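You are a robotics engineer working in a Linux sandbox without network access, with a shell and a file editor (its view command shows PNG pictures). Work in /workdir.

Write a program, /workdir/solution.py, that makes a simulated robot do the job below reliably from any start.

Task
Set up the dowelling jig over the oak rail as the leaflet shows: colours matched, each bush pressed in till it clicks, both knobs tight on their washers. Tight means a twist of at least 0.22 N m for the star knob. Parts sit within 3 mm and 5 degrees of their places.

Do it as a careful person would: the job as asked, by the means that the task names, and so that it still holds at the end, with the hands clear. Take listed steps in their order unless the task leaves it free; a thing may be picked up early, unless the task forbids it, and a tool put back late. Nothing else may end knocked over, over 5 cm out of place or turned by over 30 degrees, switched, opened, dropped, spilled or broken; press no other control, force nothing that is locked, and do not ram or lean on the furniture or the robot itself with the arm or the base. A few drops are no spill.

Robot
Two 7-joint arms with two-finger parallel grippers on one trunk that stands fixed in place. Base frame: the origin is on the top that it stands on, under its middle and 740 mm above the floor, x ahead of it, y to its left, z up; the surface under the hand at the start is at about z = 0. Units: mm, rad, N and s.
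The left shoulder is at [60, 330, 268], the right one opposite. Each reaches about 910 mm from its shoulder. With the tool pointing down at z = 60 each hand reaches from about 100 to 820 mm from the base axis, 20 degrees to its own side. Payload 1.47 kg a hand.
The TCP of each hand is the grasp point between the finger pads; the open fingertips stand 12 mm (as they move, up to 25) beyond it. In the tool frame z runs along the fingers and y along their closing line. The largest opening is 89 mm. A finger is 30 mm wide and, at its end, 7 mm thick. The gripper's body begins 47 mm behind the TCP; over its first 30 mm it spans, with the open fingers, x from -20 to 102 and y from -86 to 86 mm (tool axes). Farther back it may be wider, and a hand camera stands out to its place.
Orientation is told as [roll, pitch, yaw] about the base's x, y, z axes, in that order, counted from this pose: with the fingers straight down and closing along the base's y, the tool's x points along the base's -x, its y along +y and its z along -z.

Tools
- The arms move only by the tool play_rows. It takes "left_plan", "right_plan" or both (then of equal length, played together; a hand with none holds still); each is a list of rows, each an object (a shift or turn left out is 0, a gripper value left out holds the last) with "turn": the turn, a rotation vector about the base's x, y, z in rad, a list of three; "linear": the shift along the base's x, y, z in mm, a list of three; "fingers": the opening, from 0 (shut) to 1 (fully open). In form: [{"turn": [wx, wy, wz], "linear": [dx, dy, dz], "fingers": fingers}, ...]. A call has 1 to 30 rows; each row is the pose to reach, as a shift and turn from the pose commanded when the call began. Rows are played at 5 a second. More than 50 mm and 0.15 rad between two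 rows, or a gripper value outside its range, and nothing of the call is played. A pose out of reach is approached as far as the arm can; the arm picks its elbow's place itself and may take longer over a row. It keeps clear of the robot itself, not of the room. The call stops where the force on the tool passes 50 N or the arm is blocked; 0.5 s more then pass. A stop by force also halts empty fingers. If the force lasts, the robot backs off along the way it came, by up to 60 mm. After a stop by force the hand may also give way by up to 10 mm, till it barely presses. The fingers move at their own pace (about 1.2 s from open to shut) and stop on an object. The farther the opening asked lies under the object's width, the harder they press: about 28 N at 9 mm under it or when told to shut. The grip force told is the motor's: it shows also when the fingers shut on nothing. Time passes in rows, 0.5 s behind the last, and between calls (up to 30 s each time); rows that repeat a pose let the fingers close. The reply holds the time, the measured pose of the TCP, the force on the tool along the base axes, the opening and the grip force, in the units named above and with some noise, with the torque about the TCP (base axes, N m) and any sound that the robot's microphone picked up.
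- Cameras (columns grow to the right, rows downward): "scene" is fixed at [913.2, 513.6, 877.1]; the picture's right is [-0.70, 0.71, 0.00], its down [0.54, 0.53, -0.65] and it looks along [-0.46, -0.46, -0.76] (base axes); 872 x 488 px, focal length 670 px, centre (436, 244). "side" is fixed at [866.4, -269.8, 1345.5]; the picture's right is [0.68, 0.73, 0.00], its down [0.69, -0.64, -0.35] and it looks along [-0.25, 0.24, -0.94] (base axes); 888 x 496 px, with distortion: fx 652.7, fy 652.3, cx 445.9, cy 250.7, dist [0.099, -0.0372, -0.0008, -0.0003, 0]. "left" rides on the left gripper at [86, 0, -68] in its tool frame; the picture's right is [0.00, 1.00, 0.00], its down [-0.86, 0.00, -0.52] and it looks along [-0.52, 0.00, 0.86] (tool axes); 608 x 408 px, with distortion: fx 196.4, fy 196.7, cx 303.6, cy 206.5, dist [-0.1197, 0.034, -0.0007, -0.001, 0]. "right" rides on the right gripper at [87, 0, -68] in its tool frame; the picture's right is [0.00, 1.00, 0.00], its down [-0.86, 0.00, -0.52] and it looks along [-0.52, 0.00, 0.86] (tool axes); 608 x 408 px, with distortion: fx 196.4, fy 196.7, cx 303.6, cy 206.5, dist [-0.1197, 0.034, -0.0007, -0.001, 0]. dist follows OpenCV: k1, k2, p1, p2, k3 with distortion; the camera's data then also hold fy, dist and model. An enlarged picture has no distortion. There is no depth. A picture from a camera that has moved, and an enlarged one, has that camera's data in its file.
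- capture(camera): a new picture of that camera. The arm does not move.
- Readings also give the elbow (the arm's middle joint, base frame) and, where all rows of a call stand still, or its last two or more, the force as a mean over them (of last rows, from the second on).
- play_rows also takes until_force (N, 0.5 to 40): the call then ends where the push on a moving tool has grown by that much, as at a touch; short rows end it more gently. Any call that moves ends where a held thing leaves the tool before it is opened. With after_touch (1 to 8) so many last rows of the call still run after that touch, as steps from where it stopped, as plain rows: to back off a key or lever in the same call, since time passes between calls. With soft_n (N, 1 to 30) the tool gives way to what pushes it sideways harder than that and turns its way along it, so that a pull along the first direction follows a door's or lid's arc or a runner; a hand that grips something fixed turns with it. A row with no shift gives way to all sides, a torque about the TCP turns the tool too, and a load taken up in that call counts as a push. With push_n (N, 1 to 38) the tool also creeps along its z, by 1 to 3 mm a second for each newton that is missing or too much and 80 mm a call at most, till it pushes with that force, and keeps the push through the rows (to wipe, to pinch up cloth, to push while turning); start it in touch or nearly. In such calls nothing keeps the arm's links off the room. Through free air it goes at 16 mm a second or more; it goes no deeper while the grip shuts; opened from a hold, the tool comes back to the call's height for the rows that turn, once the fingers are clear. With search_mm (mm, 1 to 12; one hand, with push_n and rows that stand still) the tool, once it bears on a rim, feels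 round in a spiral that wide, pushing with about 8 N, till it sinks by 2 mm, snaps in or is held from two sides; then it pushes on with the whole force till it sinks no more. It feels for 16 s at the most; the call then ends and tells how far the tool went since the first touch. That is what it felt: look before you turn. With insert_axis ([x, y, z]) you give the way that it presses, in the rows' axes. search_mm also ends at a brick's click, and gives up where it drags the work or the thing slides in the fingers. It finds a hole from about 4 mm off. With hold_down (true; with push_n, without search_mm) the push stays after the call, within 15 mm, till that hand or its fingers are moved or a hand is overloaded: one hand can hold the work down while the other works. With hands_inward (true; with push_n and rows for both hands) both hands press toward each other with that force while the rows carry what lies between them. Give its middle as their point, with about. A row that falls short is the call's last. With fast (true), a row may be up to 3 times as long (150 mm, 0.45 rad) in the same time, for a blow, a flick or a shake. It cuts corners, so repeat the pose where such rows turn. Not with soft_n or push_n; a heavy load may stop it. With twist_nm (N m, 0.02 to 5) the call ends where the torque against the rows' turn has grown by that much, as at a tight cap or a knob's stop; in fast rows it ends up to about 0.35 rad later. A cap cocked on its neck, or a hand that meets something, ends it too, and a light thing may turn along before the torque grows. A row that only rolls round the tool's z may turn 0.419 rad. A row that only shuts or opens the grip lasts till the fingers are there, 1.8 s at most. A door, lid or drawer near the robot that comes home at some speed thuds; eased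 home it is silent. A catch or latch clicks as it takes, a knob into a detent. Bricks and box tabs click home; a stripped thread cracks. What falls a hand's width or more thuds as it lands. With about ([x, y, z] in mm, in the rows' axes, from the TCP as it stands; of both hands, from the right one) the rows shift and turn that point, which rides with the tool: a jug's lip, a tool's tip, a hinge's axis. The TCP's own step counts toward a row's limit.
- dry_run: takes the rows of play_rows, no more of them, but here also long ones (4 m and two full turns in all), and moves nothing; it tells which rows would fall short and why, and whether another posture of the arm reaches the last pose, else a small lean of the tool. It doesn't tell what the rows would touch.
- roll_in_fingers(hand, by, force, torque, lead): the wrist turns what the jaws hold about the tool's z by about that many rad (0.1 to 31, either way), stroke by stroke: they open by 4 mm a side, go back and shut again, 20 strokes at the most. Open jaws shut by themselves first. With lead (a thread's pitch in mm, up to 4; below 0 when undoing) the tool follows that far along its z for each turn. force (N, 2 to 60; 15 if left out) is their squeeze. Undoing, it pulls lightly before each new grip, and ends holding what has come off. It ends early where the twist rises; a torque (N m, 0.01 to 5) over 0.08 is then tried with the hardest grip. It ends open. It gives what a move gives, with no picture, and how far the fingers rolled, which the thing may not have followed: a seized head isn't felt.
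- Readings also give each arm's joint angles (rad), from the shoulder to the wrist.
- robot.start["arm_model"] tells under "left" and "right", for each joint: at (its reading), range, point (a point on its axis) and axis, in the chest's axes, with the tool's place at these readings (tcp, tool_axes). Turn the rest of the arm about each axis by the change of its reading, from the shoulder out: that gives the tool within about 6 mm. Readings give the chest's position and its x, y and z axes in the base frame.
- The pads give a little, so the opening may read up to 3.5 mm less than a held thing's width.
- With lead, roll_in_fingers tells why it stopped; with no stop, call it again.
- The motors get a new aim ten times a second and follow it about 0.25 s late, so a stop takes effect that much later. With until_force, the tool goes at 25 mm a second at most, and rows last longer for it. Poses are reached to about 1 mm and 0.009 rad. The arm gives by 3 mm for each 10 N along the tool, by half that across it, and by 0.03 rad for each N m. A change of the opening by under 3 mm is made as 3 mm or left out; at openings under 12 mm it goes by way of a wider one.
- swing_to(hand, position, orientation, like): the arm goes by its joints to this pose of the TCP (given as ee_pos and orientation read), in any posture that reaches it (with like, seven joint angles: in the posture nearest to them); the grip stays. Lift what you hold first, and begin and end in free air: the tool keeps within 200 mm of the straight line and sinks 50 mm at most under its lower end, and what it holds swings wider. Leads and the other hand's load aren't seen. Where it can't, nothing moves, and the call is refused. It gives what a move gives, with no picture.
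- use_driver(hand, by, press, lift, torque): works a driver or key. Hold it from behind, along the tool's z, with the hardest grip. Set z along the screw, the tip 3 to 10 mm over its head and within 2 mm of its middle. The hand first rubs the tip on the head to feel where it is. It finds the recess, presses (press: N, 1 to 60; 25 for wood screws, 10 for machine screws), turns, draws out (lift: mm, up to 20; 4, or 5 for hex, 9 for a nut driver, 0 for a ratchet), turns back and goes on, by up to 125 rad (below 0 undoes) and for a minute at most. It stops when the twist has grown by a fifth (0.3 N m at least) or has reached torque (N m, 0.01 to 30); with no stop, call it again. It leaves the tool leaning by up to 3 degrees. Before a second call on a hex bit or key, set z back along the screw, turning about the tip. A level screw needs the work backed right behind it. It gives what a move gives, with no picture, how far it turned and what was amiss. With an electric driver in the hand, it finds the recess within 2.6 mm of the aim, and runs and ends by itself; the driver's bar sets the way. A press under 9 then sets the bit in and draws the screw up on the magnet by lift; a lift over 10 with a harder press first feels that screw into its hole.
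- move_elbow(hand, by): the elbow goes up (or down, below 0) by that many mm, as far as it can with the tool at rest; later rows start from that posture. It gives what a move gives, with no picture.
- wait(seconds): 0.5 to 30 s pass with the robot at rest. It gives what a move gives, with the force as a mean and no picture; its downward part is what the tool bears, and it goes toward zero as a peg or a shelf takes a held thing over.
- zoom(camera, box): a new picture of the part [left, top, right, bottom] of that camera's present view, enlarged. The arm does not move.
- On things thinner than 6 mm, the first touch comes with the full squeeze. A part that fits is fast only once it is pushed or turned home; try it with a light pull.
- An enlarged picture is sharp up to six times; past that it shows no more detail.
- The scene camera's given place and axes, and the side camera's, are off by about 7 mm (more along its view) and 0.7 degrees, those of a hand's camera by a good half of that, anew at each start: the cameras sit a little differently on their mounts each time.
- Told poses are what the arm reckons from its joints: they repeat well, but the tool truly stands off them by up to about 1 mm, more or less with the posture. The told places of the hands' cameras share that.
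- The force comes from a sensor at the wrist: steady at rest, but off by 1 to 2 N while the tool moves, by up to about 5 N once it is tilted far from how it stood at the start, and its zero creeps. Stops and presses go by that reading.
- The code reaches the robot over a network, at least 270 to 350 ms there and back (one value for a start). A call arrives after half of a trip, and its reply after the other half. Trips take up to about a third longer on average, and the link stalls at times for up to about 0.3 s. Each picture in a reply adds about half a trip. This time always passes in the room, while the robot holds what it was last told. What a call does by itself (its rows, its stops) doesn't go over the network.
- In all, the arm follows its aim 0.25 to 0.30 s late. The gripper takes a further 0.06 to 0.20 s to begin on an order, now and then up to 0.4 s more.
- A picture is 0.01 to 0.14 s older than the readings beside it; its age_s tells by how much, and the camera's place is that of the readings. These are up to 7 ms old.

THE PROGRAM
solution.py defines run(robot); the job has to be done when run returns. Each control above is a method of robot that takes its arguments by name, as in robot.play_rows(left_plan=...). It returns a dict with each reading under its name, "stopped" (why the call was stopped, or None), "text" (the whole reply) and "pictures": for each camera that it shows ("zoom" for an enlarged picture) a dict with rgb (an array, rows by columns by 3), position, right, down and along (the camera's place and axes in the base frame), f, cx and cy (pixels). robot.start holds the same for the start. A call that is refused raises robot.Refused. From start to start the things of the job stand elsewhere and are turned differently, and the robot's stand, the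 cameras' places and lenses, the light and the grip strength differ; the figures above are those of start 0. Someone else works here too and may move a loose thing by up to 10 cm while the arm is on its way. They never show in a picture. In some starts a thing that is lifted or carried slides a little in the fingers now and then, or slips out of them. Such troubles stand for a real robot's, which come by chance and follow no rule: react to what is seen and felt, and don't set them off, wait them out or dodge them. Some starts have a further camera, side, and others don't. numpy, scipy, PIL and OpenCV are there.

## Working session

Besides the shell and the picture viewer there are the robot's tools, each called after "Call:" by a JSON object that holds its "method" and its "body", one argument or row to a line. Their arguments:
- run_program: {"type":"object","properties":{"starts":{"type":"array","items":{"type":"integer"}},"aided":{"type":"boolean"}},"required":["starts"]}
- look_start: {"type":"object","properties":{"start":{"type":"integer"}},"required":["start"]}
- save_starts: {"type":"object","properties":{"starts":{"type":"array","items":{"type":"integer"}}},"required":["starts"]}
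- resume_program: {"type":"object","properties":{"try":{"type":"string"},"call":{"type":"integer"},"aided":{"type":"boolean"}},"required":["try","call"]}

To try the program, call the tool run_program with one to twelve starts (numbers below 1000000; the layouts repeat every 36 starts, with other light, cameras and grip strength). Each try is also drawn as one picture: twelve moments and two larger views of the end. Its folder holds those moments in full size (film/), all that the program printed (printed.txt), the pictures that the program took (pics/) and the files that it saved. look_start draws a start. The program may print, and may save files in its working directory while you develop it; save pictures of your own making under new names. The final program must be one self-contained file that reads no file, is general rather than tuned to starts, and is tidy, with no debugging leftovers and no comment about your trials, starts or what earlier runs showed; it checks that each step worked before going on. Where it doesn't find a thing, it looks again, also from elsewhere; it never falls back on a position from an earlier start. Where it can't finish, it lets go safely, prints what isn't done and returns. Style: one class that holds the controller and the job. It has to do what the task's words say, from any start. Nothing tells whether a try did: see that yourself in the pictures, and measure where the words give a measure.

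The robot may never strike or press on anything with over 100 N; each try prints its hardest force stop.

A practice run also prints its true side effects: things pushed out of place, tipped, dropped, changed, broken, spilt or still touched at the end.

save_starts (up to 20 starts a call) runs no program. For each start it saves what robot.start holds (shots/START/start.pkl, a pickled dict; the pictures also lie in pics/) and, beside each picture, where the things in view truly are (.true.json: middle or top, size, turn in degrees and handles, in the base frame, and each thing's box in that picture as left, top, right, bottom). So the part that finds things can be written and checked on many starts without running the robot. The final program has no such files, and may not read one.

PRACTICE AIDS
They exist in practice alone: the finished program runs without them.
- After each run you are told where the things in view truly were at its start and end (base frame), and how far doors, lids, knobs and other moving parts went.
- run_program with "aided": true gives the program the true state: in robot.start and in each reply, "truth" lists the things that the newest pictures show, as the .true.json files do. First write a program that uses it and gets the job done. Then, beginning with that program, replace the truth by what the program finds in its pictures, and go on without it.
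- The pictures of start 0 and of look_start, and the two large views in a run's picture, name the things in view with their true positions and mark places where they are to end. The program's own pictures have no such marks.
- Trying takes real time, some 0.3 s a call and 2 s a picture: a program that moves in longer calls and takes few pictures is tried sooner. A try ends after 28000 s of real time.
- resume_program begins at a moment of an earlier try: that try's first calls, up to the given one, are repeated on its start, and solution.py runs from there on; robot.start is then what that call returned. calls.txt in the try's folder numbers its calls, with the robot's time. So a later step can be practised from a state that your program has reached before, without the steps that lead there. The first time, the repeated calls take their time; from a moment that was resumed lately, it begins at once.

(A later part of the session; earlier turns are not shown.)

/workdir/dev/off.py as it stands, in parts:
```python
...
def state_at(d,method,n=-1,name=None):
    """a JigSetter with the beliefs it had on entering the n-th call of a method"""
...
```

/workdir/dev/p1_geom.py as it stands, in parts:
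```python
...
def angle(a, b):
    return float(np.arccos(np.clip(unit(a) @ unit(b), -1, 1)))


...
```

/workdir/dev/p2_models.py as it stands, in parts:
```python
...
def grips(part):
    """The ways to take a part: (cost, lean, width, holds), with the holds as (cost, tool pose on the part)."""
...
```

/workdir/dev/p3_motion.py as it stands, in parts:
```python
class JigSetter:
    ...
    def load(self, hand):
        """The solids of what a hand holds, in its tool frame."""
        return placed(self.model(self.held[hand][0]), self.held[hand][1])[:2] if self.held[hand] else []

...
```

```bash
cd /workdir; cat dev/p6_job.py dev/p9_run.py dev/rec.py dev/x1.py build.sh exp.sh tr.sh dev/sub.py; cat dev/off.py
```

```text
    # ------------------------------------------------------------ handling

    def lower(self, hand, target, force, **options):
        """Go down to a pose till something bears the hand up; returns how far above the pose that is."""
        self.slide(hand, target, 4, until_force=force, **options)
        return float(self.tool(hand)[2, 3] - target[2, 3])

    def lift(self, hand):
        self.slide(hand, shifted(self.tool(hand), HOVER * Z), 8)

    def reach_round(self, hand, name, target):
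        """Bring the open fingers down round a part."""
        self.slide(hand, shifted(target, 0.5 * HOVER * Z), until_force=10)
        if self.lower(hand, target, 6) > 3.5:
            raise RuntimeError(f"the fingers meet something over the {name}")

    def check_load(self, hand):
        """Make sure that a hand still holds its part, and measure how."""
        name = self.held[hand][0]
        if self.opening(hand) < 3:
            raise RuntimeError(f"the {name} has left the fingers")
        self.measure_held(hand)

    def pick(self, name, move):
        """Take a part and lift it; tells whether it still lay where the move was planned for."""
        hand, grip, before = move["hand"], move["grip"], self.things[name]
        self.set_fingers(hand, move["width"] + move["gap"])
        self.travel(hand, move["posture"], shifted(move["part"] @ grip, HOVER * Z))
        if not self.glance(hand, name, (4, 4, 1.2, 0.03, 0.03, 0.1)):
            return False
        target = self.things[name] @ inverse(before) @ move["part"] @ grip
        self.reach_round(hand, name, target)
        self.set_fingers(hand, 0)
        if not -5 < self.opening(hand) - move["width"] < 5:
            self.set_fingers(hand, move["width"] + move["gap"])
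            raise RuntimeError(f"the fingers didn't close on the {name} as planned")
        del self.things[name]
        self.held[hand] = name, inverse(self.tool(hand)) @ target @ inverse(grip)
        self.lift(hand)
        self.check_load(hand)
        return True

    def carry(self, hand, goals):
        """Bring the held part over the handiest of the goals and return that one, or None."""
        (name, in_hand), width = self.held[hand], self.opening(hand)
        tools = goals @ inverse(in_hand)
        Q, cost = self.arm_cost(hand, name, tools, self.hand_cost(name, tools, (width, width + 7), 3), width,
                                self.held[hand])
        if not np.isfinite(cost).any():
            return None
        self.travel(hand, Q[cost.argmin()], shifted(tools[cost.argmin()], HOVER * Z))
        return goals[cost.argmin()]

    def release(self, hand):
        name, T = self.held[hand][0], self.tool(hand) @ self.held[hand][1]
        self.set_fingers(hand, self.opening(hand) + 8)
        self.things[name], self.held[hand] = T, None
        self.lift(hand)

    def put_down(self, hand, goal):
        """Set the held part down on the bench under it, till it just rests."""
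        target = goal @ inverse(self.held[hand][1])
        self.slide(hand, shifted(target, 20 * Z), until_force=8)
        self.lower(hand, shifted(target, -8 * Z), 3)
        self.release(hand)

    def lay_aside(self, hand):
        """Put the held part down on some free spot: upright if the grip allows it, else as it is held."""
        name, in_hand = self.held[hand]
        solids = hand_model(self.opening(hand))[:8] + self.load(hand)
        for R in (np.eye(3), DOWN @ in_hand[:3, :3]):
            goals = self.resting_places(name, [R])
            if len(goals) and not np.array_equal(R, np.eye(3)):
                goals[:, 2, 3] += 2 - lowest(solids, goals[0] @ inverse(in_hand))
            goal = self.carry(hand, goals)
            if goal is not None:
                return self.put_down(hand, goal)
        raise RuntimeError(f"there is no room to put the {name} down")

    def step_aside(self, hand, way):
        """Move a long part to one side, so that it doesn't hide what lies under it."""
        targets = np.array([shifted(self.tool(hand), side * way) for side in (-80, 80, -55, 55, 0)])
        Q, reached = self.solve(hand, targets, np.tile(self.joints(hand), (len(targets), 1)))
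        room = self.room(hand, Q, self.obstacles(hand), *self.swept_points(self.opening(hand), self.held[hand]))
        self.slide(hand, targets[np.argmax(reached & (room > -8))], 20)

    def insert(self, hand, goal):
        """Put the held part into its place from above, feeling for it if need be, and let it go."""
        name, over = self.held[hand][0], self.tool(hand)
        entry, put_in = ENTRY[kind(name)], PUT_IN[kind(name)]
        spin = inverse(self.things["bed"])[:3, :3] @ goal[:3, :3]
        if not is_round(name):
            self.step_aside(hand, goal[:3, 1])
        if not self.glance(hand, "bed", (3, 3, 0.6, 0.002, 0.002, 0.02)):
            raise RuntimeError("the bed isn't where it was")
        if not is_round(name):
            self.slide(hand, over, 20)
        seat = self.things["bed"] @ pose(home(name)[:3, 3], spin)
        self.check_load(hand)
        for _ in range(3):
            self.slide(hand, shifted(seat, (entry + 15) * Z) @ inverse(self.held[hand][1]), 6, until_force=10)
            self.check_load(hand)
            target = seat @ inverse(self.held[hand][1])
            self.slide(hand, shifted(target, (entry + 3) * Z), 6, until_force=10)
            if self.lower(hand, shifted(target, -2 * Z), 6, soft_n=1.5) - 2 > put_in:
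                self.play(hand, [{}, {}], push_n=8, search_mm=4, insert_axis=[0, 0, -1])
            if self.tool(hand)[2, 3] - target[2, 3] < put_in + 1:
                return self.release(hand)
            self.slide(hand, shifted(self.tool(hand), 15 * Z), 6)
        raise RuntimeError(f"the {name} doesn't go into its place")

    def press(self, name):
        """Push a bush with the shut finger tips, harder and harder; tells whether it clicked."""
        tools = spun(pose(self.things[name][:3, 3] + (6 + finger_tip(0)) * Z, DOWN), 24)
        free = self.hand_cost(name, tools, (0,), 2)
        options = [(*self.arm_cost(hand, name, tools, free + (hand != self.active), 0), hand) for hand in HANDS]
        Q, cost, hand = min(options, key=lambda option: option[1].min())
        if not np.isfinite(cost.min()):
            raise RuntimeError(f"no hand gets over the {name} bush")
        target, clicks, before = tools[cost.argmin()], self.clicks, self.things[name]
        self.set_fingers(hand, 50)
        self.travel(hand, Q[cost.argmin()], shifted(target, HOVER * Z))
        if not self.glance(hand, name, (3, 3, 1, 0.03, 0.03, 0.1)):
            raise RuntimeError(f"the {name} bush isn't where it was")
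        target = shifted(target, self.things[name][:3, 3] - before[:3, 3])
        self.set_fingers(hand, 0)
        self.slide(hand, shifted(target, 8 * Z), until_force=10)
        if abs(self.lower(hand, shifted(target, -6 * Z), 3) - 6) > 4:
            raise RuntimeError(f"the {name} bush isn't felt where it is seen")
        for force in (18, 28, 38, 43, 47):
            if self.clicks == clicks:
                ease = ARM_GIVE / 2 * self.force(hand) * (1, 1, 0)
                if force <= 38:
                    self.play(hand, [{"linear": ease.tolist()}] * 4, push_n=force)
                else:
                    deeper = ARM_GIVE * (force - self.force(hand)[2])
                    self.play(hand, [{"linear": (ease - deeper * Z).tolist()}] * 4)
        self.slide(hand, shifted(target, HOVER * Z), 8)
        self.set_fingers(hand, 50)
        return self.clicks > clicks

    def roll(self, hand, by, step, shift=(0, 0, 0), **options):
        """Turn the upright tool clockwise about its axis; returns how far it did turn."""
        before, count = heading(self.tool(hand)[:3, 0]), int(np.ceil(abs(by) / step))
        rows = [{"turn": [0, 0, -by * s], "linear": (np.array(shift) * s).tolist()}
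                for s in np.arange(1, count + 1) / count]
        self.play(hand, rows, **options)
        return by / 2 + wrapped(before - heading(self.tool(hand)[:3, 0]) - by / 2)

    def tighten(self, name):
        """Screw a knob down stroke by stroke till it holds against the twist; returns how far it turned."""
        hand, posture, start, stroke = self.strokes(name)
        before, total = self.things[name], 0.0
        self.set_fingers(hand, KNOB_CLEAR)
        self.travel(hand, posture, shifted(start, HOVER * Z))
        if not self.glance(hand, name, (3, 3, 1, 0.02, 0.02, 0.1)):
            raise RuntimeError(f"the {name} isn't where it was")
        start = shifted(start, self.things[name][:3, 3] - before[:3, 3])
        self.reach_round(hand, name, start)
        centre = start[:3, 3].copy()
        while total < 75:
            self.set_fingers(hand, 0)
            turned = self.roll(hand, stroke, 0.11, twist_nm=TIGHTENING, push_n=4)
            total += turned
            self.robot.say('stroke %.2f' % turned, self.tool(hand)[:3, 3], self.force(hand), self.state[hand + '_wrist_torque'], self.opening(hand), self.state['stopped'])
            if self.state["stopped"]:
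                for _ in range(4):
                    self.play(hand, [{"turn": [0, 0, -0.02]}] * 2)
                    self.robot.say('  more', '%.3f' % heading(self.tool(hand)[:3, 0]), self.force(hand), self.state[hand + '_wrist_torque'], self.opening(hand))
                    if self.state[hand + '_wrist_torque'][2] > 0.5: break
                break
            centre[2] = self.tool(hand)[2, 3] + 0.3
            self.set_fingers(hand, KNOB_CLEAR)
            back = stroke + wrapped(heading(start[:3, 0]) - heading(self.tool(hand)[:3, 0]) - stroke)
            self.roll(hand, -back, 0.14, centre - self.tool(hand)[:3, 3])
        self.set_fingers(hand, KNOB_CLEAR)
        self.lift(hand)
        return total

    # ----------------------------------------------------------------- job

    def holder(self, name):
        return next((hand for hand in HANDS if self.held[hand] and self.held[hand][0] == name), None)

    def bring(self, name):
        """Move a part one step on toward its place: into it, or to where it can be gripped better."""
        goals, final = self.homes(name), True
        if not self.holder(name):
            move = self.plan(name)
            if not self.pick(name, move):
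                return self.examine(name)
            if not move["final"]:
                goals, final = move["goal"][None], False
        hand = self.holder(name)
        goal = self.carry(hand, goals)
        if goal is None:
            self.lay_aside(hand)
        elif final:
            self.insert(hand, goal)
        else:
            self.check_load(hand)
            self.put_down(hand, goal)
        self.examine(name)

    def install(self, name):
        """Get a part into its place and make it fast."""
        clicks = self.clicks
        for _ in range(8):
            if name in self.things and self.in_place(name, self.things[name]):
                break
            self.bring(name)
        else:
            raise RuntimeError(f"the {name} doesn't come to its place")
        if name in COLOURS:
            self.press(name)
        elif kind(name) == "knob":
            self.tighten(name)
        self.examine(name)
        del self.things[name]
        self.done.append(name)

    def run(self):
        self.survey()
        for name in PARTS:
            self.install(name)


def run(robot):
    JigSetter(robot).run()


# ---- development recorder ----
import pickle as _pickle, time as _time, traceback as _tb
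np.set_printoptions(precision=2, suppress=True, linewidth=200)
_out = open('out.txt', 'w', buffering=1)
_N = {'grey jig bed':'bed','oak rail':'rail','guide bar':'bar','thick washer':'washer','red drill bush':'red','yellow drill bush':'yellow','blue drill bush':'blue','star knob':'knob','dowelling jig leaflet':'leaflet','bush board':'board','guide bar board':'tray'}
_C = {'bed':33,'board':11,'tray':8.5,'leaflet':133,'knob':-8.1,'red':-5.5,'yellow':-5.5,'blue':-5.5}
class _Rec:
    def __init__(self, robot):
        self._r = robot; self.Refused = robot.Refused; self.start = robot.start; self.log = [('start', {}, self._strip(robot.start))]; self.snaps = []; self.truth = []
    @staticmethod
    def _strip(r):
        r = dict(r); r['pictures'] = {k: {a: b for a, b in p.items() if a != 'rgb'} for k, p in r.get('pictures', {}).items()}
        return r
    def __getattr__(self, name):
        def call(**k):
            try:
                r = getattr(self._r, name)(**k)
            except self.Refused as e:
                self.log.append((name, k, {'refused': str(e)})); self.say('REFUSED', name, e); raise
            self.log.append((name, k, self._strip(r)))
            if r.get('pictures') and r.get('truth'): self.truth = r['truth']
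            extra = [l for l in r['text'].splitlines() if not l.startswith(('left_', 'right_', 'chest', 'time_s', 'truth'))]
            h = k.get('hand') or ('left' if 'left_plan' in k else 'right')
            if name != 'zoom' and (r.get('stopped') or name == 'roll_in_fingers' or r.get('heard') or 'search_mm' in k) and not ('until_force' in k and 'asked' in str(r.get('stopped'))):
                self.say('   .', name, np.array(r[h + '_ee_pos']), 'F', np.array(r[h + '_force']), 'Tz', r[h + '_wrist_torque'][2], 'o', r[h + '_opening'], ' / '.join(extra)[:330])
            if len(self.log) % 25 == 0: self.save()
            return r
        return call
    def say(self, *a):
        t = next((r['time_s'] for n, k, r in self.log[::-1] if 'time_s' in r), 0)
        print('%d %.0fs' % (len(self.log) - 1, t), *a, file=_out)
    def save(self):
        _pickle.dump(self.log, open('log.pkl', 'wb')); _pickle.dump(self.snaps, open('snaps.pkl', 'wb'))
def _err(rec, name, T):
    c = apply(T, _C.get(kind(name), 0) * Z)
    t = min((t for t in rec.truth if _N.get(t['name']) == kind(name)), key=lambda t: np.linalg.norm(np.array(t['centre']) - c), default=None)
    s = '%s t%.0f' % (T[:3, 3].round(1), np.degrees(angle(T[:3, 2], Z)))
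    return s if t is None else s + ' err%s t%.0f' % ((c - t['centre']).round(1), t.get('tilt') or 0)
_last = {}
def _wrap(method):
    inner = getattr(JigSetter, method)
    def outer(self, *a, **k):
        rec, t0, i0 = self.robot, _time.process_time(), len(self.robot.log)
        rec.snaps.append(dict(method=method, i=i0, args=a, things=dict(self.things), held=dict(self.held), done=list(self.done), mount=dict(self.mount), active=self.active, bare=self.bare, bench=self.bench))
        snap = rec.snaps[-1]; _last['best'] = 0
        try: r = inner(self, *a, **k)
        except RuntimeError as e:
            if getattr(e, 'told', 0) == 0: rec.say('!!', method, e); e.told = 1
            raise
        if method == 'survey': rec.say('survey', ' '.join('%s(%.0f,%.0f,%.0f t%.0f)' % (n, *T[:3, 3], np.degrees(angle(T[:3, 2], Z))) for n, T in self.things.items()))
        elif method == 'plan': rec.say('PLAN', a[0], r['hand'], 'home' if r['final'] else (r['goal'][:3, 3].round(), round(np.degrees(angle(r['goal'][:3, 2], Z)))), 'c%.1f' % r['cost'], inverse(r['grip'])[:3, 3].round(1), r['gap'], 'tilts %.0f %.0f' % tuple(np.degrees(np.arcsin((r[n] @ r['grip'])[2, 0])) for n in ('part', 'goal')), 'cpu %.1f' % (_time.process_time() - t0))
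        elif method == 'glance': T, T0 = _last['T'], snap['things'][a[1]]; rec.say(' glance', a[1], 's%.2f' % _last['score'], 'd', (T[:3, 3] - T0[:3, 3]).round(1), (turn_vector(T[:3, :3] @ T0[:3, :3].T) * 1e3).round(), '' if r else 'FAILED')
        elif method == 'measure_held': G, G0 = self.held[a[0]][1], snap['held'][a[0]][1]; rec.say(' held s%.2f' % _last['best'], G[:3, 3].round(1), 'd', (G[:3, 3] - G0[:3, 3]).round(1), (turn_vector(G[:3, :3] @ G0[:3, :3].T) * 1e3).round(), 'o', self.opening(a[0]), 'Fz', self.force(a[0])[2])
        elif method == 'examine': rec.say(' examine', a[0], 's%.2f' % _last['best'], _err(rec, a[0], self.things[a[0]]), 'rel', (inverse(self.things['bed'] @ home(a[0])) @ self.things[a[0]])[:3, 3].round(1))
        elif method == 'lower': rec.say(' lower %.1f' % r, 'F', self.force(a[0]))
        elif method == 'route':
            if len(r) > 1: rec.say(' route', len(r))
        elif method != 'travel': rec.say(method, *[x for x in a if isinstance(x, str)], '' if r is None else r if np.isscalar(r) else '..')
        return r
    setattr(JigSetter, method, outer)
for _m in ('survey plan glance measure_held examine lower route travel insert press screw pick install let_go tighten lay_aside bring_x').split():
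    if hasattr(JigSetter, _m): _wrap(_m)
_fit = fit
def fit(*a, **k):
    r = _fit(*a, **k); _last.update(score=r[1], T=r[0], best=max(r[1], _last.get('best', 0))); return r
_inner_run = run
def run(robot):
    rec = _Rec(robot)
    try:
        _inner_run(rec)
    except Exception:
        rec.say(_tb.format_exc()); print('CRASH', _tb.format_exc().splitlines()[-1])
    finally:
        rec.save(); rec.say('END cpu %.0f' % _time.process_time())
def experiment(rec):
    j, snap = _resumed(rec, '/workdir/runs/010_start15', 'lower', None, -1)
    hand, target, _ = snap['args']; seat = shifted(target, Z); B = j.things['bed'][:3, :3]
    def show(*a): rec.say(*a, (j.tool(hand)[:3, 3] - seat[:3, 3]) @ B, (turn_vector(j.tool(hand)[:3, :3] @ seat[:3, :3].T) @ B * 1e3).round(), j.force(hand) @ B, np.array(j.state[hand + '_wrist_torque']) @ B)
    for mode in ('soft', 'search'):
      for dx, dy, yaw in ((0, 0, 0), (1.3, 0, 0), (0, -1.4, 0), (2.5, 1, 0), (0, 0, 0.015)):
        T = pose(seat[:3, 3] + B @ (dx, dy, 0), turn(yaw * Z) @ seat[:3, :3])
        j.slide(hand, shifted(T, 34 * Z)); show('AT', mode, dx, dy, yaw)
        if mode == 'soft': j.slide(hand, shifted(T, 16 * Z), 2, soft_n=1.5, until_force=12)
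        else: j.call('play_rows', **{hand + '_plan': [{}] * 2}, push_n=8, search_mm=4, insert_axis=[0, 0, -1])
        show('  got')
        j.slide(hand, shifted(j.tool(hand), (40 - j.tool(hand)[2, 3] + seat[2, 3]) * Z), 6)
        j.measure_held(hand)
#!/bin/bash
# ./build.sh            final program
# ./build.sh dev [x]    with the recorder; x = extra file of methods that override the job's
cd /workdir
cat dev/p[1-8]*.py $2 dev/p9_run.py > solution.py
[ "$1" = dev ] && cat dev/rec.py >> solution.py
python3 -m py_compile solution.py && wc -l solution.py
#!/bin/bash
# exp.sh file : dev build whose job is experiment(rec) from the file
cd /workdir; ./build.sh dev >/dev/null; cat dev/resume.py $1 >> solution.py; echo '_inner_run = experiment' >> solution.py; python3 -m py_compile solution.py
#!/bin/bash
# tr.sh run-dir [from-line-pattern] : compact trace
grep -v '^  File\|^    [a-z~^]\|^RuntimeError\|Traceback\|^$\|^     *[~^]' $1/out.txt | sed -e 's/[a-z]* joints allow a turn about the tool.s z of: //; s/the force on the tool changed by as much as was asked.*/TOUCH/; s/  */ /g' | sed -n "/${2:-.}/,\$p" | cut -c1-${3:-220}
def sub(f,*pairs):
    f='/workdir/dev/'+f; s=open(f).read()
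    for a,b in zip(pairs[::2],pairs[1::2]):
        if isinstance(a,tuple):
            assert s.count(a[0])==1,(f,a,s.count(a[0])); i=s.index(a[0]); j=s.index(a[1],i+1) if a[1] else len(s); s=s[:i]+b+s[j:]
        else:
            assert s.count(a)==1,(f,a,s.count(a)); s=s.replace(a,b)
    open(f,'w').write(s)
"""offline helpers: load the program's code and a run's pictures"""
import pickle,time,types,sys,glob,json,os
os.chdir('/workdir')
exec(compile(''.join(open(f).read() for f in sorted(glob.glob('dev/p[1-8]*.py'))),'all','exec'))
np.set_printoptions(precision=2,suppress=True,linewidth=170)
def loadrun(d):
    log=pickle.load(open(d+'/log.pkl','rb'))
    files=sorted((f for f in glob.glob(d+'/pics/*.png') if not os.path.basename(f).startswith('000')),key=lambda f:int(os.path.basename(f).split('_')[0]))
    it=iter(files)
    for c,p in log[0][2]['pictures'].items(): p['file']=f'{d}/pics/000_{c}.png'
    for n,k,r in log[1:]:
        for c,p in r.get('pictures',{}).items(): p['file']=next(it,None)
    return log
def withrgb(r):
    r=dict(r); r['pictures']={c:dict(p,rgb=cv2.imread(p['file'])[:,:,::-1].copy()) for c,p in r.get('pictures',{}).items()}
    return r
class Replay:
    class Refused(Exception): pass
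    def __init__(s,d): s.log=loadrun(d); s.start=withrgb(s.log[0][2]); s.i=0
    def __getattr__(s,name):
        def call(**k):
            s.i+=1; n,kk,r=s.log[s.i]
            assert n==name,(s.i,n,name)
            if 'refused' in r: raise s.Refused(r['refused'])
            return withrgb(r)
        return call
def viewat(j,i):
    """the view of logged call i"""
    rb=j.robot
    for n,k,r in rb.log[:i]: j.state.update({a:b for a,b in r.items() if a!='pictures'})
    rb.i=i-1; k=rb.log[i][1]; return j.look(k['camera'],np.array(k['box'][:2]),np.array(k['box'][2:]))
def zooms(j): return [i for i,(n,k,r) in enumerate(j.robot.log) if n=='zoom']
NAMES={'grey jig bed':'bed','oak rail':'rail','guide bar':'bar','thick washer':'washer','red drill bush':'red','yellow drill bush':'yellow','blue drill bush':'blue','star knob':'knob','dowelling jig leaflet':'leaflet','bush board':'board','guide bar board':'tray'}
def truths(log,upto=None):
    out=[]
    for n,k,r in log[:upto]:
        for t in r.get('truth') or []:
            if t['name'] in NAMES and not any(a==NAMES[t['name']] and np.linalg.norm(np.array(t['centre'])-b['centre'])<8 for a,b in out): out.append((NAMES[t['name']],t))
    return out
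def overlay(view,solids,others=(),scale=1):
    im=np.clip(view['rgb'][:,:,::-1]*125,0,255).astype(np.uint8); im=cv2.resize(im,None,fx=scale,fy=scale)
    if solids:
        P,n,o=edges(view,solids,others)
        for u in project(view,P): cv2.circle(im,(int((u[0]+.5)*scale*16-8),int((u[1]+.5)*scale*16-8)),14,(255,0,255),-1,cv2.LINE_AA,4)
    return im
def tile(ims,cols,out='m.png',w=None):
    if w: ims=[cv2.resize(i,(w,int(i.shape[0]*w/i.shape[1])),interpolation=cv2.INTER_AREA) for i in ims]
    ims=list(ims)+[np.zeros_like(ims[0])]*(-len(ims)%cols)
    cv2.imwrite(out,np.vstack([np.hstack(ims[i:i+cols]) for i in range(0,len(ims),cols)]))
CENTRE={'bed':33,'board':11,'tray':8.5,'leaflet':133,'knob':-8.1,'red':-5.5,'yellow':-5.5,'blue':-5.5}
def err(name,T,tr):
    c=apply(T,CENTRE.get(kind(name),0)*Z)
    t=min((t for n,t in tr if n==kind(name)),key=lambda t:np.linalg.norm(np.array(t['centre'])-c),default=None)
    if t is None: return name+' ?'
    e=c-t['centre']; s='%s %.1f,%.1f,%.1f'%(name,*e)
    if not MODELS[kind(name)][0]['round']: s+=' y%.1f'%wrapped(np.degrees(heading(T[:3,0]))-t['yaw'],180 if name in('rail',) else 360)
    dt=np.degrees(angle(T[:3,2],Z))-(t.get('tilt') or 0)
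    if kind(name) in('washer','rail'): dt=wrapped(dt,180)
    return s+(' t%.0f'%dt if abs(dt)>2.5 else '')
def state_at(d,method,n=-1,name=None):
    """a JigSetter with the beliefs it had on entering the n-th call of a method"""
    j=JigSetter(Replay(d)); sn=pickle.load(open(d+'/snaps.pkl','rb'))
    s=[x for x in sn if x['method']==method and (name is None or any(isinstance(a,str) and a==name for a in x['args']))][n]
    for k in ('things','held','mount','done','active','bare','bench'): setattr(j,k,s[k])
    j.calibrated=set(HANDS); j.snap=s
    for n_,k,r in j.robot.log[:s['i']]: j.state.update({a:b for a,b in r.items() if a!='pictures'})
    j.next_zooms=[i for i in zooms(j) if i>=s['i']]
    return j
def rect(view,T,xs,ys,z,scale):
    """the plane z of frame T as the view shows it"""
    u,v=np.meshgrid(np.arange(*xs,1/scale),np.arange(*ys,1/scale)[::-1])
    return np.clip(sample(view['rgb'],project(view,apply(T,np.dstack([u,v,u*0+z]))))[:,:,::-1]*115,0,255).astype(np.uint8)
def dimfit(make,x,items,rs=(1.5,1,.7,.5,.4,.3,.3),prior=1.0):
    """fit named dimensions; items = [(views, T, others, spread)], each with its own pose"""
    keys=list(x); x0=np.array([x[k] for k in keys],float); v=x0.copy(); Ts=[it[1] for it in items]
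    for reach in rs:
        n=len(keys)+6*len(items); N=np.zeros((n,n)); b=np.zeros(n)
        N[:len(keys),:len(keys)]=np.eye(len(keys))/prior**2; b[:len(keys)]=-(v-x0)/prior**2
        m0=make(dict(zip(keys,v)))
        for q,(views,T0,others,spread) in enumerate(items):
            T=Ts[q]; sl=slice(len(keys)+6*q,len(keys)+6*q+6); P=np.diag(1/np.square(spread))
            N[sl,sl]+=P; b[sl]-=P@np.r_[T[:3,3]-T0[:3,3],turn_vector(T[:3,:3]@T0[:3,:3].T)]
            for view in views:
                sol=placed(m0,T); hid=in_line(view,sol,others+view['own']+view['robot'])
                _,_,owner=edges(view,sol,hid); pts,across,shift,sup=match(view,sol,hid,reach)
                w=np.sqrt(sup/(1+(shift/reach)**2)/8)/max(.15,.4*reach)
                J=np.zeros((len(pts),n)); J[:,sl]=np.c_[across,np.cross(pts-T[:3,3],across)]
                for c in range(len(keys)):
                    m1=placed(make(dict(zip(keys,v+0.05*np.eye(len(keys))[c]))),T)
                    for i in np.unique(owner):
                        r=owner==i; a,b_=sol[i],m1[i]
                        loc=apply(inverse(a['T']),pts[r])/np.maximum(a['half'],1e-6)*b_['half']
                        J[r,c]=((apply(b_['T'],loc)-pts[r])*across[r]).sum(1)/0.05
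                J*=w[:,None]; N+=J.T@J; b+=J.T@(shift*w)
        s=np.linalg.solve(N,b); v+=s[:len(keys)]
        for q in range(len(items)):
            d=s[len(keys)+6*q:][:6]; Ts[q]=pose(Ts[q][:3,3]+d[:3],turn(d[3:])@Ts[q][:3,:3])
    sd=np.sqrt(np.diag(np.linalg.inv(N)))
    print(' '.join('%s=%.2f(%.2f)'%(k,a,e) for k,a,e in zip(keys,v,sd)))
    return dict(zip(keys,v)),Ts
```

```bash
cd /workdir; ls runs; ./tr.sh runs/014_start15 'PLAN knob 1' 330; python3 - <<'E'
import pickle, numpy as np
np.set_printoptions(precision=2,suppress=True,linewidth=200)
log=pickle.load(open('runs/014_start15/log.pkl','rb'))
for i,(n,k,r) in enumerate(log):
    if n=='roll_in_fingers':
        h=k['hand']
        print(i,k); 
        p=log[i-1][2]
        print(' before',p[h+'_ee_pos'],p[h+'_orientation'],p[h+'_joint angles'],p[h+'_opening'],p['time_s'])
        print(' after ',r[h+'_ee_pos'],r[h+'_orientation'],r[h+'_joint angles'],r[h+'_opening'],r['time_s'])
        print([l for l in r['text'].splitlines() if not l.startswith(('left_','right_','chest','truth'))])
print(log[0][2]['arm_model']['left']['range'])
E
```

```text
002_start0
004_start0
005_start0
006_start0
006_start1
006_start2
006_start3
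006_start4
006_start6
007_start0
007_start1
007_start14
007_start17
007_start18
007_start19
007_start2
007_start23
007_start4
007_start6
007_start7
007_start8
008_start0
008_start23
008_start4
008_start7
008_start8
009_start15
009_start20
010_start15
010_start20
011_start15
012_start15
013_start15
013_start20
014_start12
014_start15
015_start10
015_start12
015_start15
015_start3
274 476s PLAN knob 1 left home c1.1 [ 0. 0. 16.9] 13 tilts -0 -0 cpu 0.4
277 482s glance knob 1 s0.87 d [-0.2 0.4 0.5] [ 4. -1. 2.] 
279 486s lower 0.4 F [ 0.4 -0.6 0. ]
282 491s held s0.90 [-0.3 0.3 17.5] d [-0.8 -0.2 0.2] [ 1. -17. 20.] o 36.4 Fz -0.3
282 491s pick knob 1 True
284 494s held s0.92 [ 0.2 0.1 17.6] d [ 0.4 -0.1 0.1] [ 2. 0. 12.] o 36.4 Fz 0.1
285 494s glance bed s0.88 d [-0.9 0. 0.1] [-3. 1. 2.] 
287 498s held s0.89 [-0.4 0. 17.4] d [-0.6 -0.1 -0.2] [ 1. -1. 5.] o 36.4 Fz -0.2
288 498s glance bed s0.54 d [-0.1 -0.1 -0. ] [-1. 0. 1.] 
290 502s . play_rows [387.9 197.4 100.3] F [ 0.1 -0.6 1.2] Tz -0.01 o 36.4 [0.873, -5.411] / stopped in row 4 (left hand): TOUCH
290 502s lower 8.8 F [ 0.1 -0.6 1.2]
290 502s insert left 6.846000145272612
291 566s . roll_in_fingers [386.7 197.2 97.8] F [ 0.2 -0.2 -0.3] Tz -0.01 o 54.5 fingers rolled: 16.232 / strokes: 6
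292 635s . roll_in_fingers [387. 197.4 95.5] F [ 0.2 -0.7 0.1] Tz -0.02 o 54.5 fingers rolled: 15.708 / strokes: 6
293 685s . roll_in_fingers [387.4 197. 93.3] F [0. 0. 0.4] Tz -0.02 o 54.8 fingers rolled: 8.535 / strokes: 5 / stopped: the twist at the wrist rose to the torque asked for
293 685s screw left 
299 694s examine knob 1 s0.79 [387.3 197.1 74.8] t0 err[-0.7 0.1 -1.3] t0 rel [ 0. 0.2 -1.3]
299 694s install knob 1 
299 694s PLAN knob 2 right home c1.9 [ 0. 0. 16.9] 13 tilts -0 -0 cpu 0.4
303 702s glance knob 2 s0.88 d [0.9 0.9 0.8] [-2. -1. 4.] 
305 707s lower -0.0 F [-0.5 0.4 0.2]
308 711s held s0.94 [-0.9 -0.4 17.4] d [-0.5 -0. 0.3] [ 0. -29. 1.] o 36.4 Fz 0.5
308 711s pick knob 2 True
310 714s held s0.81 [-0.7 -0.3 17.4] d [ 0.2 0.1 -0.1] [-2. 2. -4.] o 36.4 Fz 0.7
311 714s glance bed s0.72 d [1.4 2.1 0.5] [3. 1. 2.] 
313 718s held s0.90 [-1. -0.3 17.1] d [-0.3 -0. -0.3] [ 0. -3. 3.] o 36.4 Fz 0.6
314 718s glance bed s0.51 d [ 0.2 -0.1 -0.2] [ 3. -0. -0.] 
316 722s . play_rows [159.2 149.1 105.4] F [ 0.1 -0.2 1.4] Tz 0.01 o 36.4 [2.094, -4.712] / stopped in row 4 (right hand): TOUCH
316 722s lower 13.2 F [ 0.1 -0.2 1.4]
317 728s . play_rows [156.8 147.8 100.5] F [-0.2 0.6 1.2] Tz 0.0 o 36.4 [2.094, -4.712] / the right tool went since the first touch: [-2.3, -1.8, -5.1] / stopped in row 2 (right hand): it sank and bears again, or is held from two sides; the commanded pose is now the measured one
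317 728s insert right 6.2508191591319076
318 798s . roll_in_fingers [155.9 149.4 97.7] F [-0.2 0.1 0.6] Tz 0.01 o 54.5 fingers rolled: 17.453 / strokes: 7
319 872s . roll_in_fingers [156.5 147.6 96. ] F [-0.1 -0.2 0.5] Tz 0.0 o 54.5 fingers rolled: 10.455 / strokes: 6
320 919s . roll_in_fingers [155.9 147.5 95.1] F [0. 0. 0.3] Tz 0.0 o 54.8 fingers rolled: 4.608 / strokes: 4 / stopped: the twist at the wrist rose to the torque asked for
320 919s screw right 
324 925s route 2
327 932s examine knob 2 s0.81 [156.8 148.4 76. ] t2 err[ 0.7 0.5 -1.1] t0 rel [-1.6 -0.2 -1.1]
327 932s install knob 2 
327 932s END cpu 44
291 {'hand': 'left', 'by': 31, 'force': 20, 'torque': 0.35, 'lead': 1.25}
 before [387.9, 197.4, 100.3] [0.005, 0.016, 0.513] [0.414, -0.159, -0.035, 2.62, 0.005, 0.695, -2.253] 36.4 502.1
 after  [386.7, 197.2, 97.8] [0.011, 0.003, -0.017] [0.443, -0.161, -0.054, 2.632, -0.028, 0.677, -2.747] 54.5 566.5
['time_s: 566.5', 'fingers rolled: 16.232', 'strokes: 6']
292 {'hand': 'left', 'by': 31, 'force': 20, 'torque': 0.35, 'lead': 1.25}
 before [386.7, 197.2, 97.8] [0.011, 0.003, -0.017] [0.443, -0.161, -0.054, 2.632, -0.028, 0.677, -2.747] 54.5 566.5
 after  [387.0, 197.4, 95.5] [0.01, 0.007, -0.027] [0.459, -0.15, -0.072, 2.63, -0.03, 0.674, -2.756] 54.5 634.6
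['time_s: 634.6', 'fingers rolled: 15.708', 'strokes: 6']
293 {'hand': 'left', 'by': 31, 'force': 20, 'torque': 0.35, 'lead': 1.25}
 before [387.0, 197.4, 95.5] [0.01, 0.007, -0.027] [0.459, -0.15, -0.072, 2.63, -0.03, 0.674, -2.756] 54.5 634.6
 after  [387.4, 197.0, 93.3] [0.002, -0.016, 1.11] [0.356, -0.15, 0.038, 2.639, -0.017, 0.653, -1.625] 54.8 684.7
['time_s: 684.7', 'fingers rolled: 8.535', 'strokes: 5', 'stopped: the twist at the wrist rose to the torque asked for']
318 {'hand': 'right', 'by': 31, 'force': 20, 'torque': 0.35, 'lead': 1.25}
 before [156.8, 147.8, 100.5] [-0.002, 0.028, -2.672] [1.22, 0.227, 0.162, 2.162, -0.086, 0.738, 0.97] 36.4 727.9
 after  [155.9, 149.4, 97.7] [-0.03, -0.002, 1.845] [1.182, 0.239, 0.206, 2.157, -0.11, 0.74, 2.758] 54.5 797.6
['time_s: 797.6', 'fingers rolled: 17.453', 'strokes: 7']
319 {'hand': 'right', 'by': 31, 'force': 20, 'torque': 0.35, 'lead': 1.25}
 before [155.9, 149.4, 97.7] [-0.03, -0.002, 1.845] [1.182, 0.239, 0.206, 2.157, -0.11, 0.74, 2.758] 54.5 797.6
 after  [156.5, 147.6, 96.0] [0.037, -0.021, -0.756] [0.668, 0.311, 0.738, 2.157, -0.358, 0.764, -0.744] 54.5 872.2
['time_s: 872.2', 'fingers rolled: 10.455', 'strokes: 6']
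320 {'hand': 'right', 'by': 31, 'force': 20, 'torque': 0.35, 'lead': 1.25}
 before [156.5, 147.6, 96.0] [0.037, -0.021, -0.756] [0.668, 0.311, 0.738, 2.157, -0.358, 0.764, -0.744] 54.5 872.2
 after  [155.9, 147.5, 95.1] [-0.009, -0.03, 0.715] [0.419, 0.424, 1.007, 2.145, -0.536, 0.817, -2.094] 54.8 919.0
['time_s: 919.0', 'fingers rolled: 4.608', 'strokes: 4', 'stopped: the twist at the wrist rose to the torque asked for']
[[-3.05433, 3.05433], [-2.02458, 2.05949], [-3.05433, 3.05433], [-0.05236, 3.15905], [-3.05433, 3.05433], [-1.65806, 3.10669], [-3.05433, 3.05433]]
```

```bash
cd /workdir; python3 - <<'E'
import pickle, numpy as np
np.set_printoptions(precision=2,suppress=True,linewidth=220)
log=pickle.load(open('runs/015_start12/log.pkl','rb'))
for i in range(300,326):
    n,k,r=log[i]
    if n!='play_rows': continue
    h='left' if 'left_plan' in k else 'right'
    rows=k[h+'_plan']
    print(i,len(rows),{a:np.array(b).round(2).tolist() for a,b in rows[-1].items()},{a:b for a,b in k.items() if 'plan' not in a},'->',r[h+'_ee_pos'],r[h+'_orientation'],np.array(r[h+'_joint angles']),r[h+'_force'],r['time_s'],str(r['stopped'])[:60])
E
```

```text
302 3 {'linear': [-0.23, -0.2, -35.11], 'turn': [0.0, 0.0, -0.0]} {'until_force': 10} -> [419.9, -86.4, 134.7] [-0.005, 0.002, -1.923] [ 0.63  0.01 -0.04  2.31  0.01  0.81 -0.63] [-0.6, -0.2, 0.2] 533.1 None
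303 9 {'linear': [0.27, 0.3, -34.71], 'turn': [-0.0, -0.0, 0.01]} {'until_force': 6} -> [420.5, -86.2, 99.3] [-0.005, 0.002, -1.915] [ 0.63  0.09 -0.03  2.35  0.01  0.71 -0.64] [-0.1, -0.5, 0.0] 535.8 None
304 1 {'fingers': 0.0} {} -> [420.8, -86.3, 99.6] [0.0, -0.003, -1.915] [ 0.63  0.09 -0.03  2.34  0.    0.71 -0.63] [0.1, -0.5, 0.5] 537.4 None
305 29 {'turn': [0.0, 0.0, -3.14], 'linear': [0.0, 0.0, 0.0]} {'twist_nm': 0.34, 'push_n': 4} -> [421.2, -85.1, 99.2] [0.0, -0.006, 1.227] [ 0.74  0.09 -0.14  2.35  0.02  0.7   2.49] [-0.3, 2.6, 3.6] 544.1 None
306 1 {'fingers': 0.6} {} -> [421.3, -85.1, 99.1] [0.0, -0.004, 1.227] [ 0.74  0.09 -0.14  2.34  0.02  0.71  2.49] [-0.3, -0.6, 0.0] 546.1 None
307 23 {'turn': [0.0, 0.0, 3.14], 'linear': [-1.13, -1.0, 0.4]} {} -> [419.6, -86.9, 97.4] [0.004, -0.002, -1.915] [ 0.54  0.09  0.06  2.35 -0.01  0.7  -0.62] [-0.1, -0.6, 0.4] 551.6 None
308 1 {'fingers': 0.0} {} -> [420.4, -87.1, 97.4] [0.004, -0.002, -1.918] [ 0.54  0.09  0.05  2.35 -0.01  0.7  -0.62] [1.7, -1.2, 0.4] 553.3 None
309 29 {'turn': [0.0, 0.0, -3.14], 'linear': [0.0, 0.0, 0.0]} {'twist_nm': 0.34, 'push_n': 4} -> [421.5, -84.3, 96.7] [0.002, -0.005, 1.23] [ 0.67  0.1  -0.07  2.34  0.02  0.7   2.49] [4.5, 4.5, 3.3] 559.9 None
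310 1 {'fingers': 0.6} {} -> [421.5, -84.3, 96.6] [0.002, -0.003, 1.229] [ 0.67  0.1  -0.07  2.34  0.02  0.7   2.5 ] [-0.1, -0.4, 0.2] 561.8 None
311 23 {'turn': [0.0, 0.0, 3.14], 'linear': [-1.33, -1.8, 0.4]} {} -> [417.6, -88.7, 94.3] [0.001, 0.0, -1.918] [ 0.47  0.09  0.12  2.37 -0.02  0.69 -0.61] [-0.1, -0.4, 0.0] 567.2 None
312 1 {'fingers': 0.0} {} -> [419.2, -89.6, 94.9] [0.003, 0.002, -1.918] [ 0.47  0.09  0.12  2.36 -0.02  0.69 -0.62] [2.4, -1.2, 0.0] 568.9 None
313 29 {'turn': [0.0, 0.0, -3.14], 'linear': [0.0, 0.0, 0.0]} {'twist_nm': 0.34, 'push_n': 4} -> [422.1, -81.8, 94.2] [-0.005, -0.012, 1.23] [ 0.61  0.1  -0.02  2.35  0.01  0.68  2.5 ] [6.6, 11.0, 4.6] 575.5 None
314 1 {'fingers': 0.6} {} -> [422.1, -81.8, 94.1] [-0.004, -0.012, 1.229] [ 0.61  0.1  -0.02  2.35  0.01  0.68  2.5 ] [0.2, -0.7, 0.1] 577.4 None
315 23 {'turn': [0.0, 0.0, 3.14], 'linear': [-1.93, -4.3, 0.4]} {} -> [416.2, -92.9, 88.7] [0.005, 0.002, -1.923] [ 0.41  0.09  0.17  2.39 -0.03  0.67 -0.61] [-0.2, -0.3, -0.2] 582.8 None
316 1 {'fingers': 0.0} {} -> [417.7, -94.7, 89.2] [0.003, -0.002, -1.928] [ 0.41  0.09  0.17  2.38 -0.03  0.67 -0.61] [3.2, -3.2, 0.2] 585.0 None
317 29 {'turn': [0.0, 0.0, -3.14], 'linear': [0.0, 0.0, 0.0]} {'twist_nm': 0.34, 'push_n': 4} -> [426.0, -85.8, 88.6] [-0.014, -0.019, 1.225] [ 0.57  0.11  0.01  2.36 -0.    0.65  2.51] [16.4, 11.6, 2.0] 592.1 None
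318 1 {'fingers': 0.6} {} -> [426.1, -85.8, 88.6] [-0.014, -0.017, 1.226] [ 0.57  0.11  0.01  2.36 -0.    0.65  2.51] [-0.3, -0.3, 0.1] 594.1 None
319 23 {'turn': [0.0, 0.0, 3.14], 'linear': [-5.93, -0.3, 0.3]} {} -> [414.2, -94.6, 80.6] [0.004, -0.002, -1.927] [ 0.37  0.1   0.22  2.4  -0.04  0.64 -0.59] [8.0, -2.0, -3.1] 599.6 None
320 1 {'fingers': 0.0} {} -> [418.9, -93.3, 84.1] [0.007, 0.009, -1.923] [ 0.36  0.1   0.22  2.39 -0.04  0.64 -0.61] [15.4, 0.8, 0.1] 601.2 None
321 29 {'turn': [0.0, 0.0, -3.14], 'linear': [0.0, 0.0, 0.0]} {'twist_nm': 0.34, 'push_n': 4} -> [421.1, -86.1, 83.4] [-0.014, -0.016, 1.221] [ 0.55  0.11  0.04  2.38 -0.01  0.63  2.52] [18.3, 12.0, 3.3] 607.9 None
322 1 {'fingers': 0.6} {} -> [421.1, -86.1, 83.3] [-0.012, -0.016, 1.226] [ 0.55  0.11  0.04  2.38 -0.01  0.63  2.52] [-0.4, -0.6, 0.2] 609.7 None
323 23 {'turn': [0.0, 0.0, 3.14], 'linear': [-0.93, 0.0, 0.4]} {} -> [411.2, -94.8, 74.4] [0.004, -0.001, -1.927] [ 0.33  0.11  0.26  2.41 -0.06  0.62 -0.58] [2.5, -2.5, -0.7] 615.2 None
324 1 {'fingers': 0.0} {} -> [415.9, -95.4, 76.3] [0.007, 0.004, -1.929] [ 0.33  0.11  0.26  2.4  -0.05  0.62 -0.59] [11.7, -3.0, -0.1] 617.1 None
325 29 {'turn': [0.0, 0.0, -3.14], 'linear': [0.0, 0.0, 0.0]} {'twist_nm': 0.34, 'push_n': 4} -> [421.1, -86.9, 75.5] [-0.011, -0.019, 1.225] [ 0.55  0.13  0.04  2.38 -0.01  0.61  2.51] [18.3, 10.6, 4.5] 625.0 None
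```

```bash
cd /workdir
cat dev/resume.py; grep -n "twist" runs/015_start15/out.txt | head -5 | cut -c1-400; grep -n "more" runs/015_start15/out.txt | head; python3 - <<'E'
exec(open('dev/off.py').read())
j=state_at('runs/015_start10','plan')
print({n:(T[:3,3].round(),round(np.degrees(angle(T[:3,2],Z)))) for n,T in j.things.items()}, j.done, j.active)
for c,lean,w,holds in grips('yellow'): print('%.2f %.0f'%(c,np.degrees(lean)),len(holds),end=' | ')
E
```

```text
# ---- development resume: continue from a snapshot of an earlier try
def _resumed(rec, run_dir, method, name, nth=0):
    log = _pickle.load(open(run_dir + '/log.pkl', 'rb'))
    snap = [s for s in _pickle.load(open(run_dir + '/snaps.pkl', 'rb')) if s['method'] == method and (name is None or any(isinstance(a, str) and a == name for a in s['args']))][nth]
    now, first = rec.start, dict(log[0][2])
    first['pictures'] = {c: dict(p, rgb=cv2.imread(log[0][2].get('dir', run_dir) + '/pics/000_%s.png' % c)[:, :, ::-1]) for c, p in first['pictures'].items()}
    rec.start = first; rec.log[0] = ('start', {}, dict(rec._strip(first), dir=log[0][2].get('dir', run_dir)))
    job = JigSetter(rec)
    job.state.update({k: v for k, v in now.items() if k != 'pictures'})
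    for k in ('things', 'held', 'mount', 'done', 'active', 'bare', 'bench'): setattr(job, k, snap[k])
    job.calibrated, job.surveys = set(HANDS), 1
    return job, snap
def _show(j, hand, *a):
    s = j.state; j.robot.say(*a, np.array(s[hand + '_ee_pos']), 'F', np.array(s[hand + '_force']), 'M', np.array(s[hand + '_wrist_torque']), 'o', s[hand + '_opening'])
142:376 833s   more -0.684 [ 0.8 -2.4  0.4] [0.04, -0.02, 0.05] 36.4
143:377 834s   more -0.686 [ 0.8 -3.3  1. ] [0.01, -0.03, 0.45] 36.4
144:378 836s   more -0.688 [ 2.1 -2.8  0.2] [0.03, 0.07, 0.94] 36.4
174:448 1045s   more 1.822 [-0.4  3.4  0. ] [-0.03, 0.04, 0.0] 22.0
175:449 1046s   more 1.800 [-1.7  2.4  0.1] [-0.03, 0.04, 0.05] 22.0
176:450 1047s   more 1.786 [-2.1  2.   0.2] [0.0, 0.04, 0.07] 22.0
177:451 1049s   more 1.761 [-2.4  1.6  0. ] [0.02, 0.04, 0.09] 22.0
{'bed': (array([263., 175.,  -0.]), 0), 'leaflet': (array([565., 140.,   3.]), 0), 'board': (array([ 304., -172.,    1.]), 0), 'tray': (array([301., 456.,   0.]), 0), 'knob 1': (array([360., -92.,  29.]), 0), 'knob 2': (array([ 375., -203.,   29.]), 1), 'blue': (array([ 312., -169.,   23.]), 1), 'washer 1': (array([ 299., -217.,   18.]), 1), 'yellow': (array([ 248., -314.,    6.]), 178), 'washer 2': (array([ 300., -128.,   12.]), 33)} ['rail', 'bar', 'red'] left
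0.00 0 6 | 0.00 180 30 | 0.08 15 30 | 0.08 15 30 | 0.08 165 30 | 0.08 165 30 | 0.16 150 30 | 0.16 150 30 | 0.16 30 30 | 0.16 30 30 | 0.24 135 30 | 0.24 45 30 | 0.24 45 30 | 0.24 135 30 | 0.31 60 30 | 0.31 60 30 | 0.31 120 30 | 0.31 120 30 | 0.39 105 30 | 0.39 105 30 | 0.39 75 30 | 0.39 75 30 | 0.47 90 30 | 0.47 90 30 | 
```

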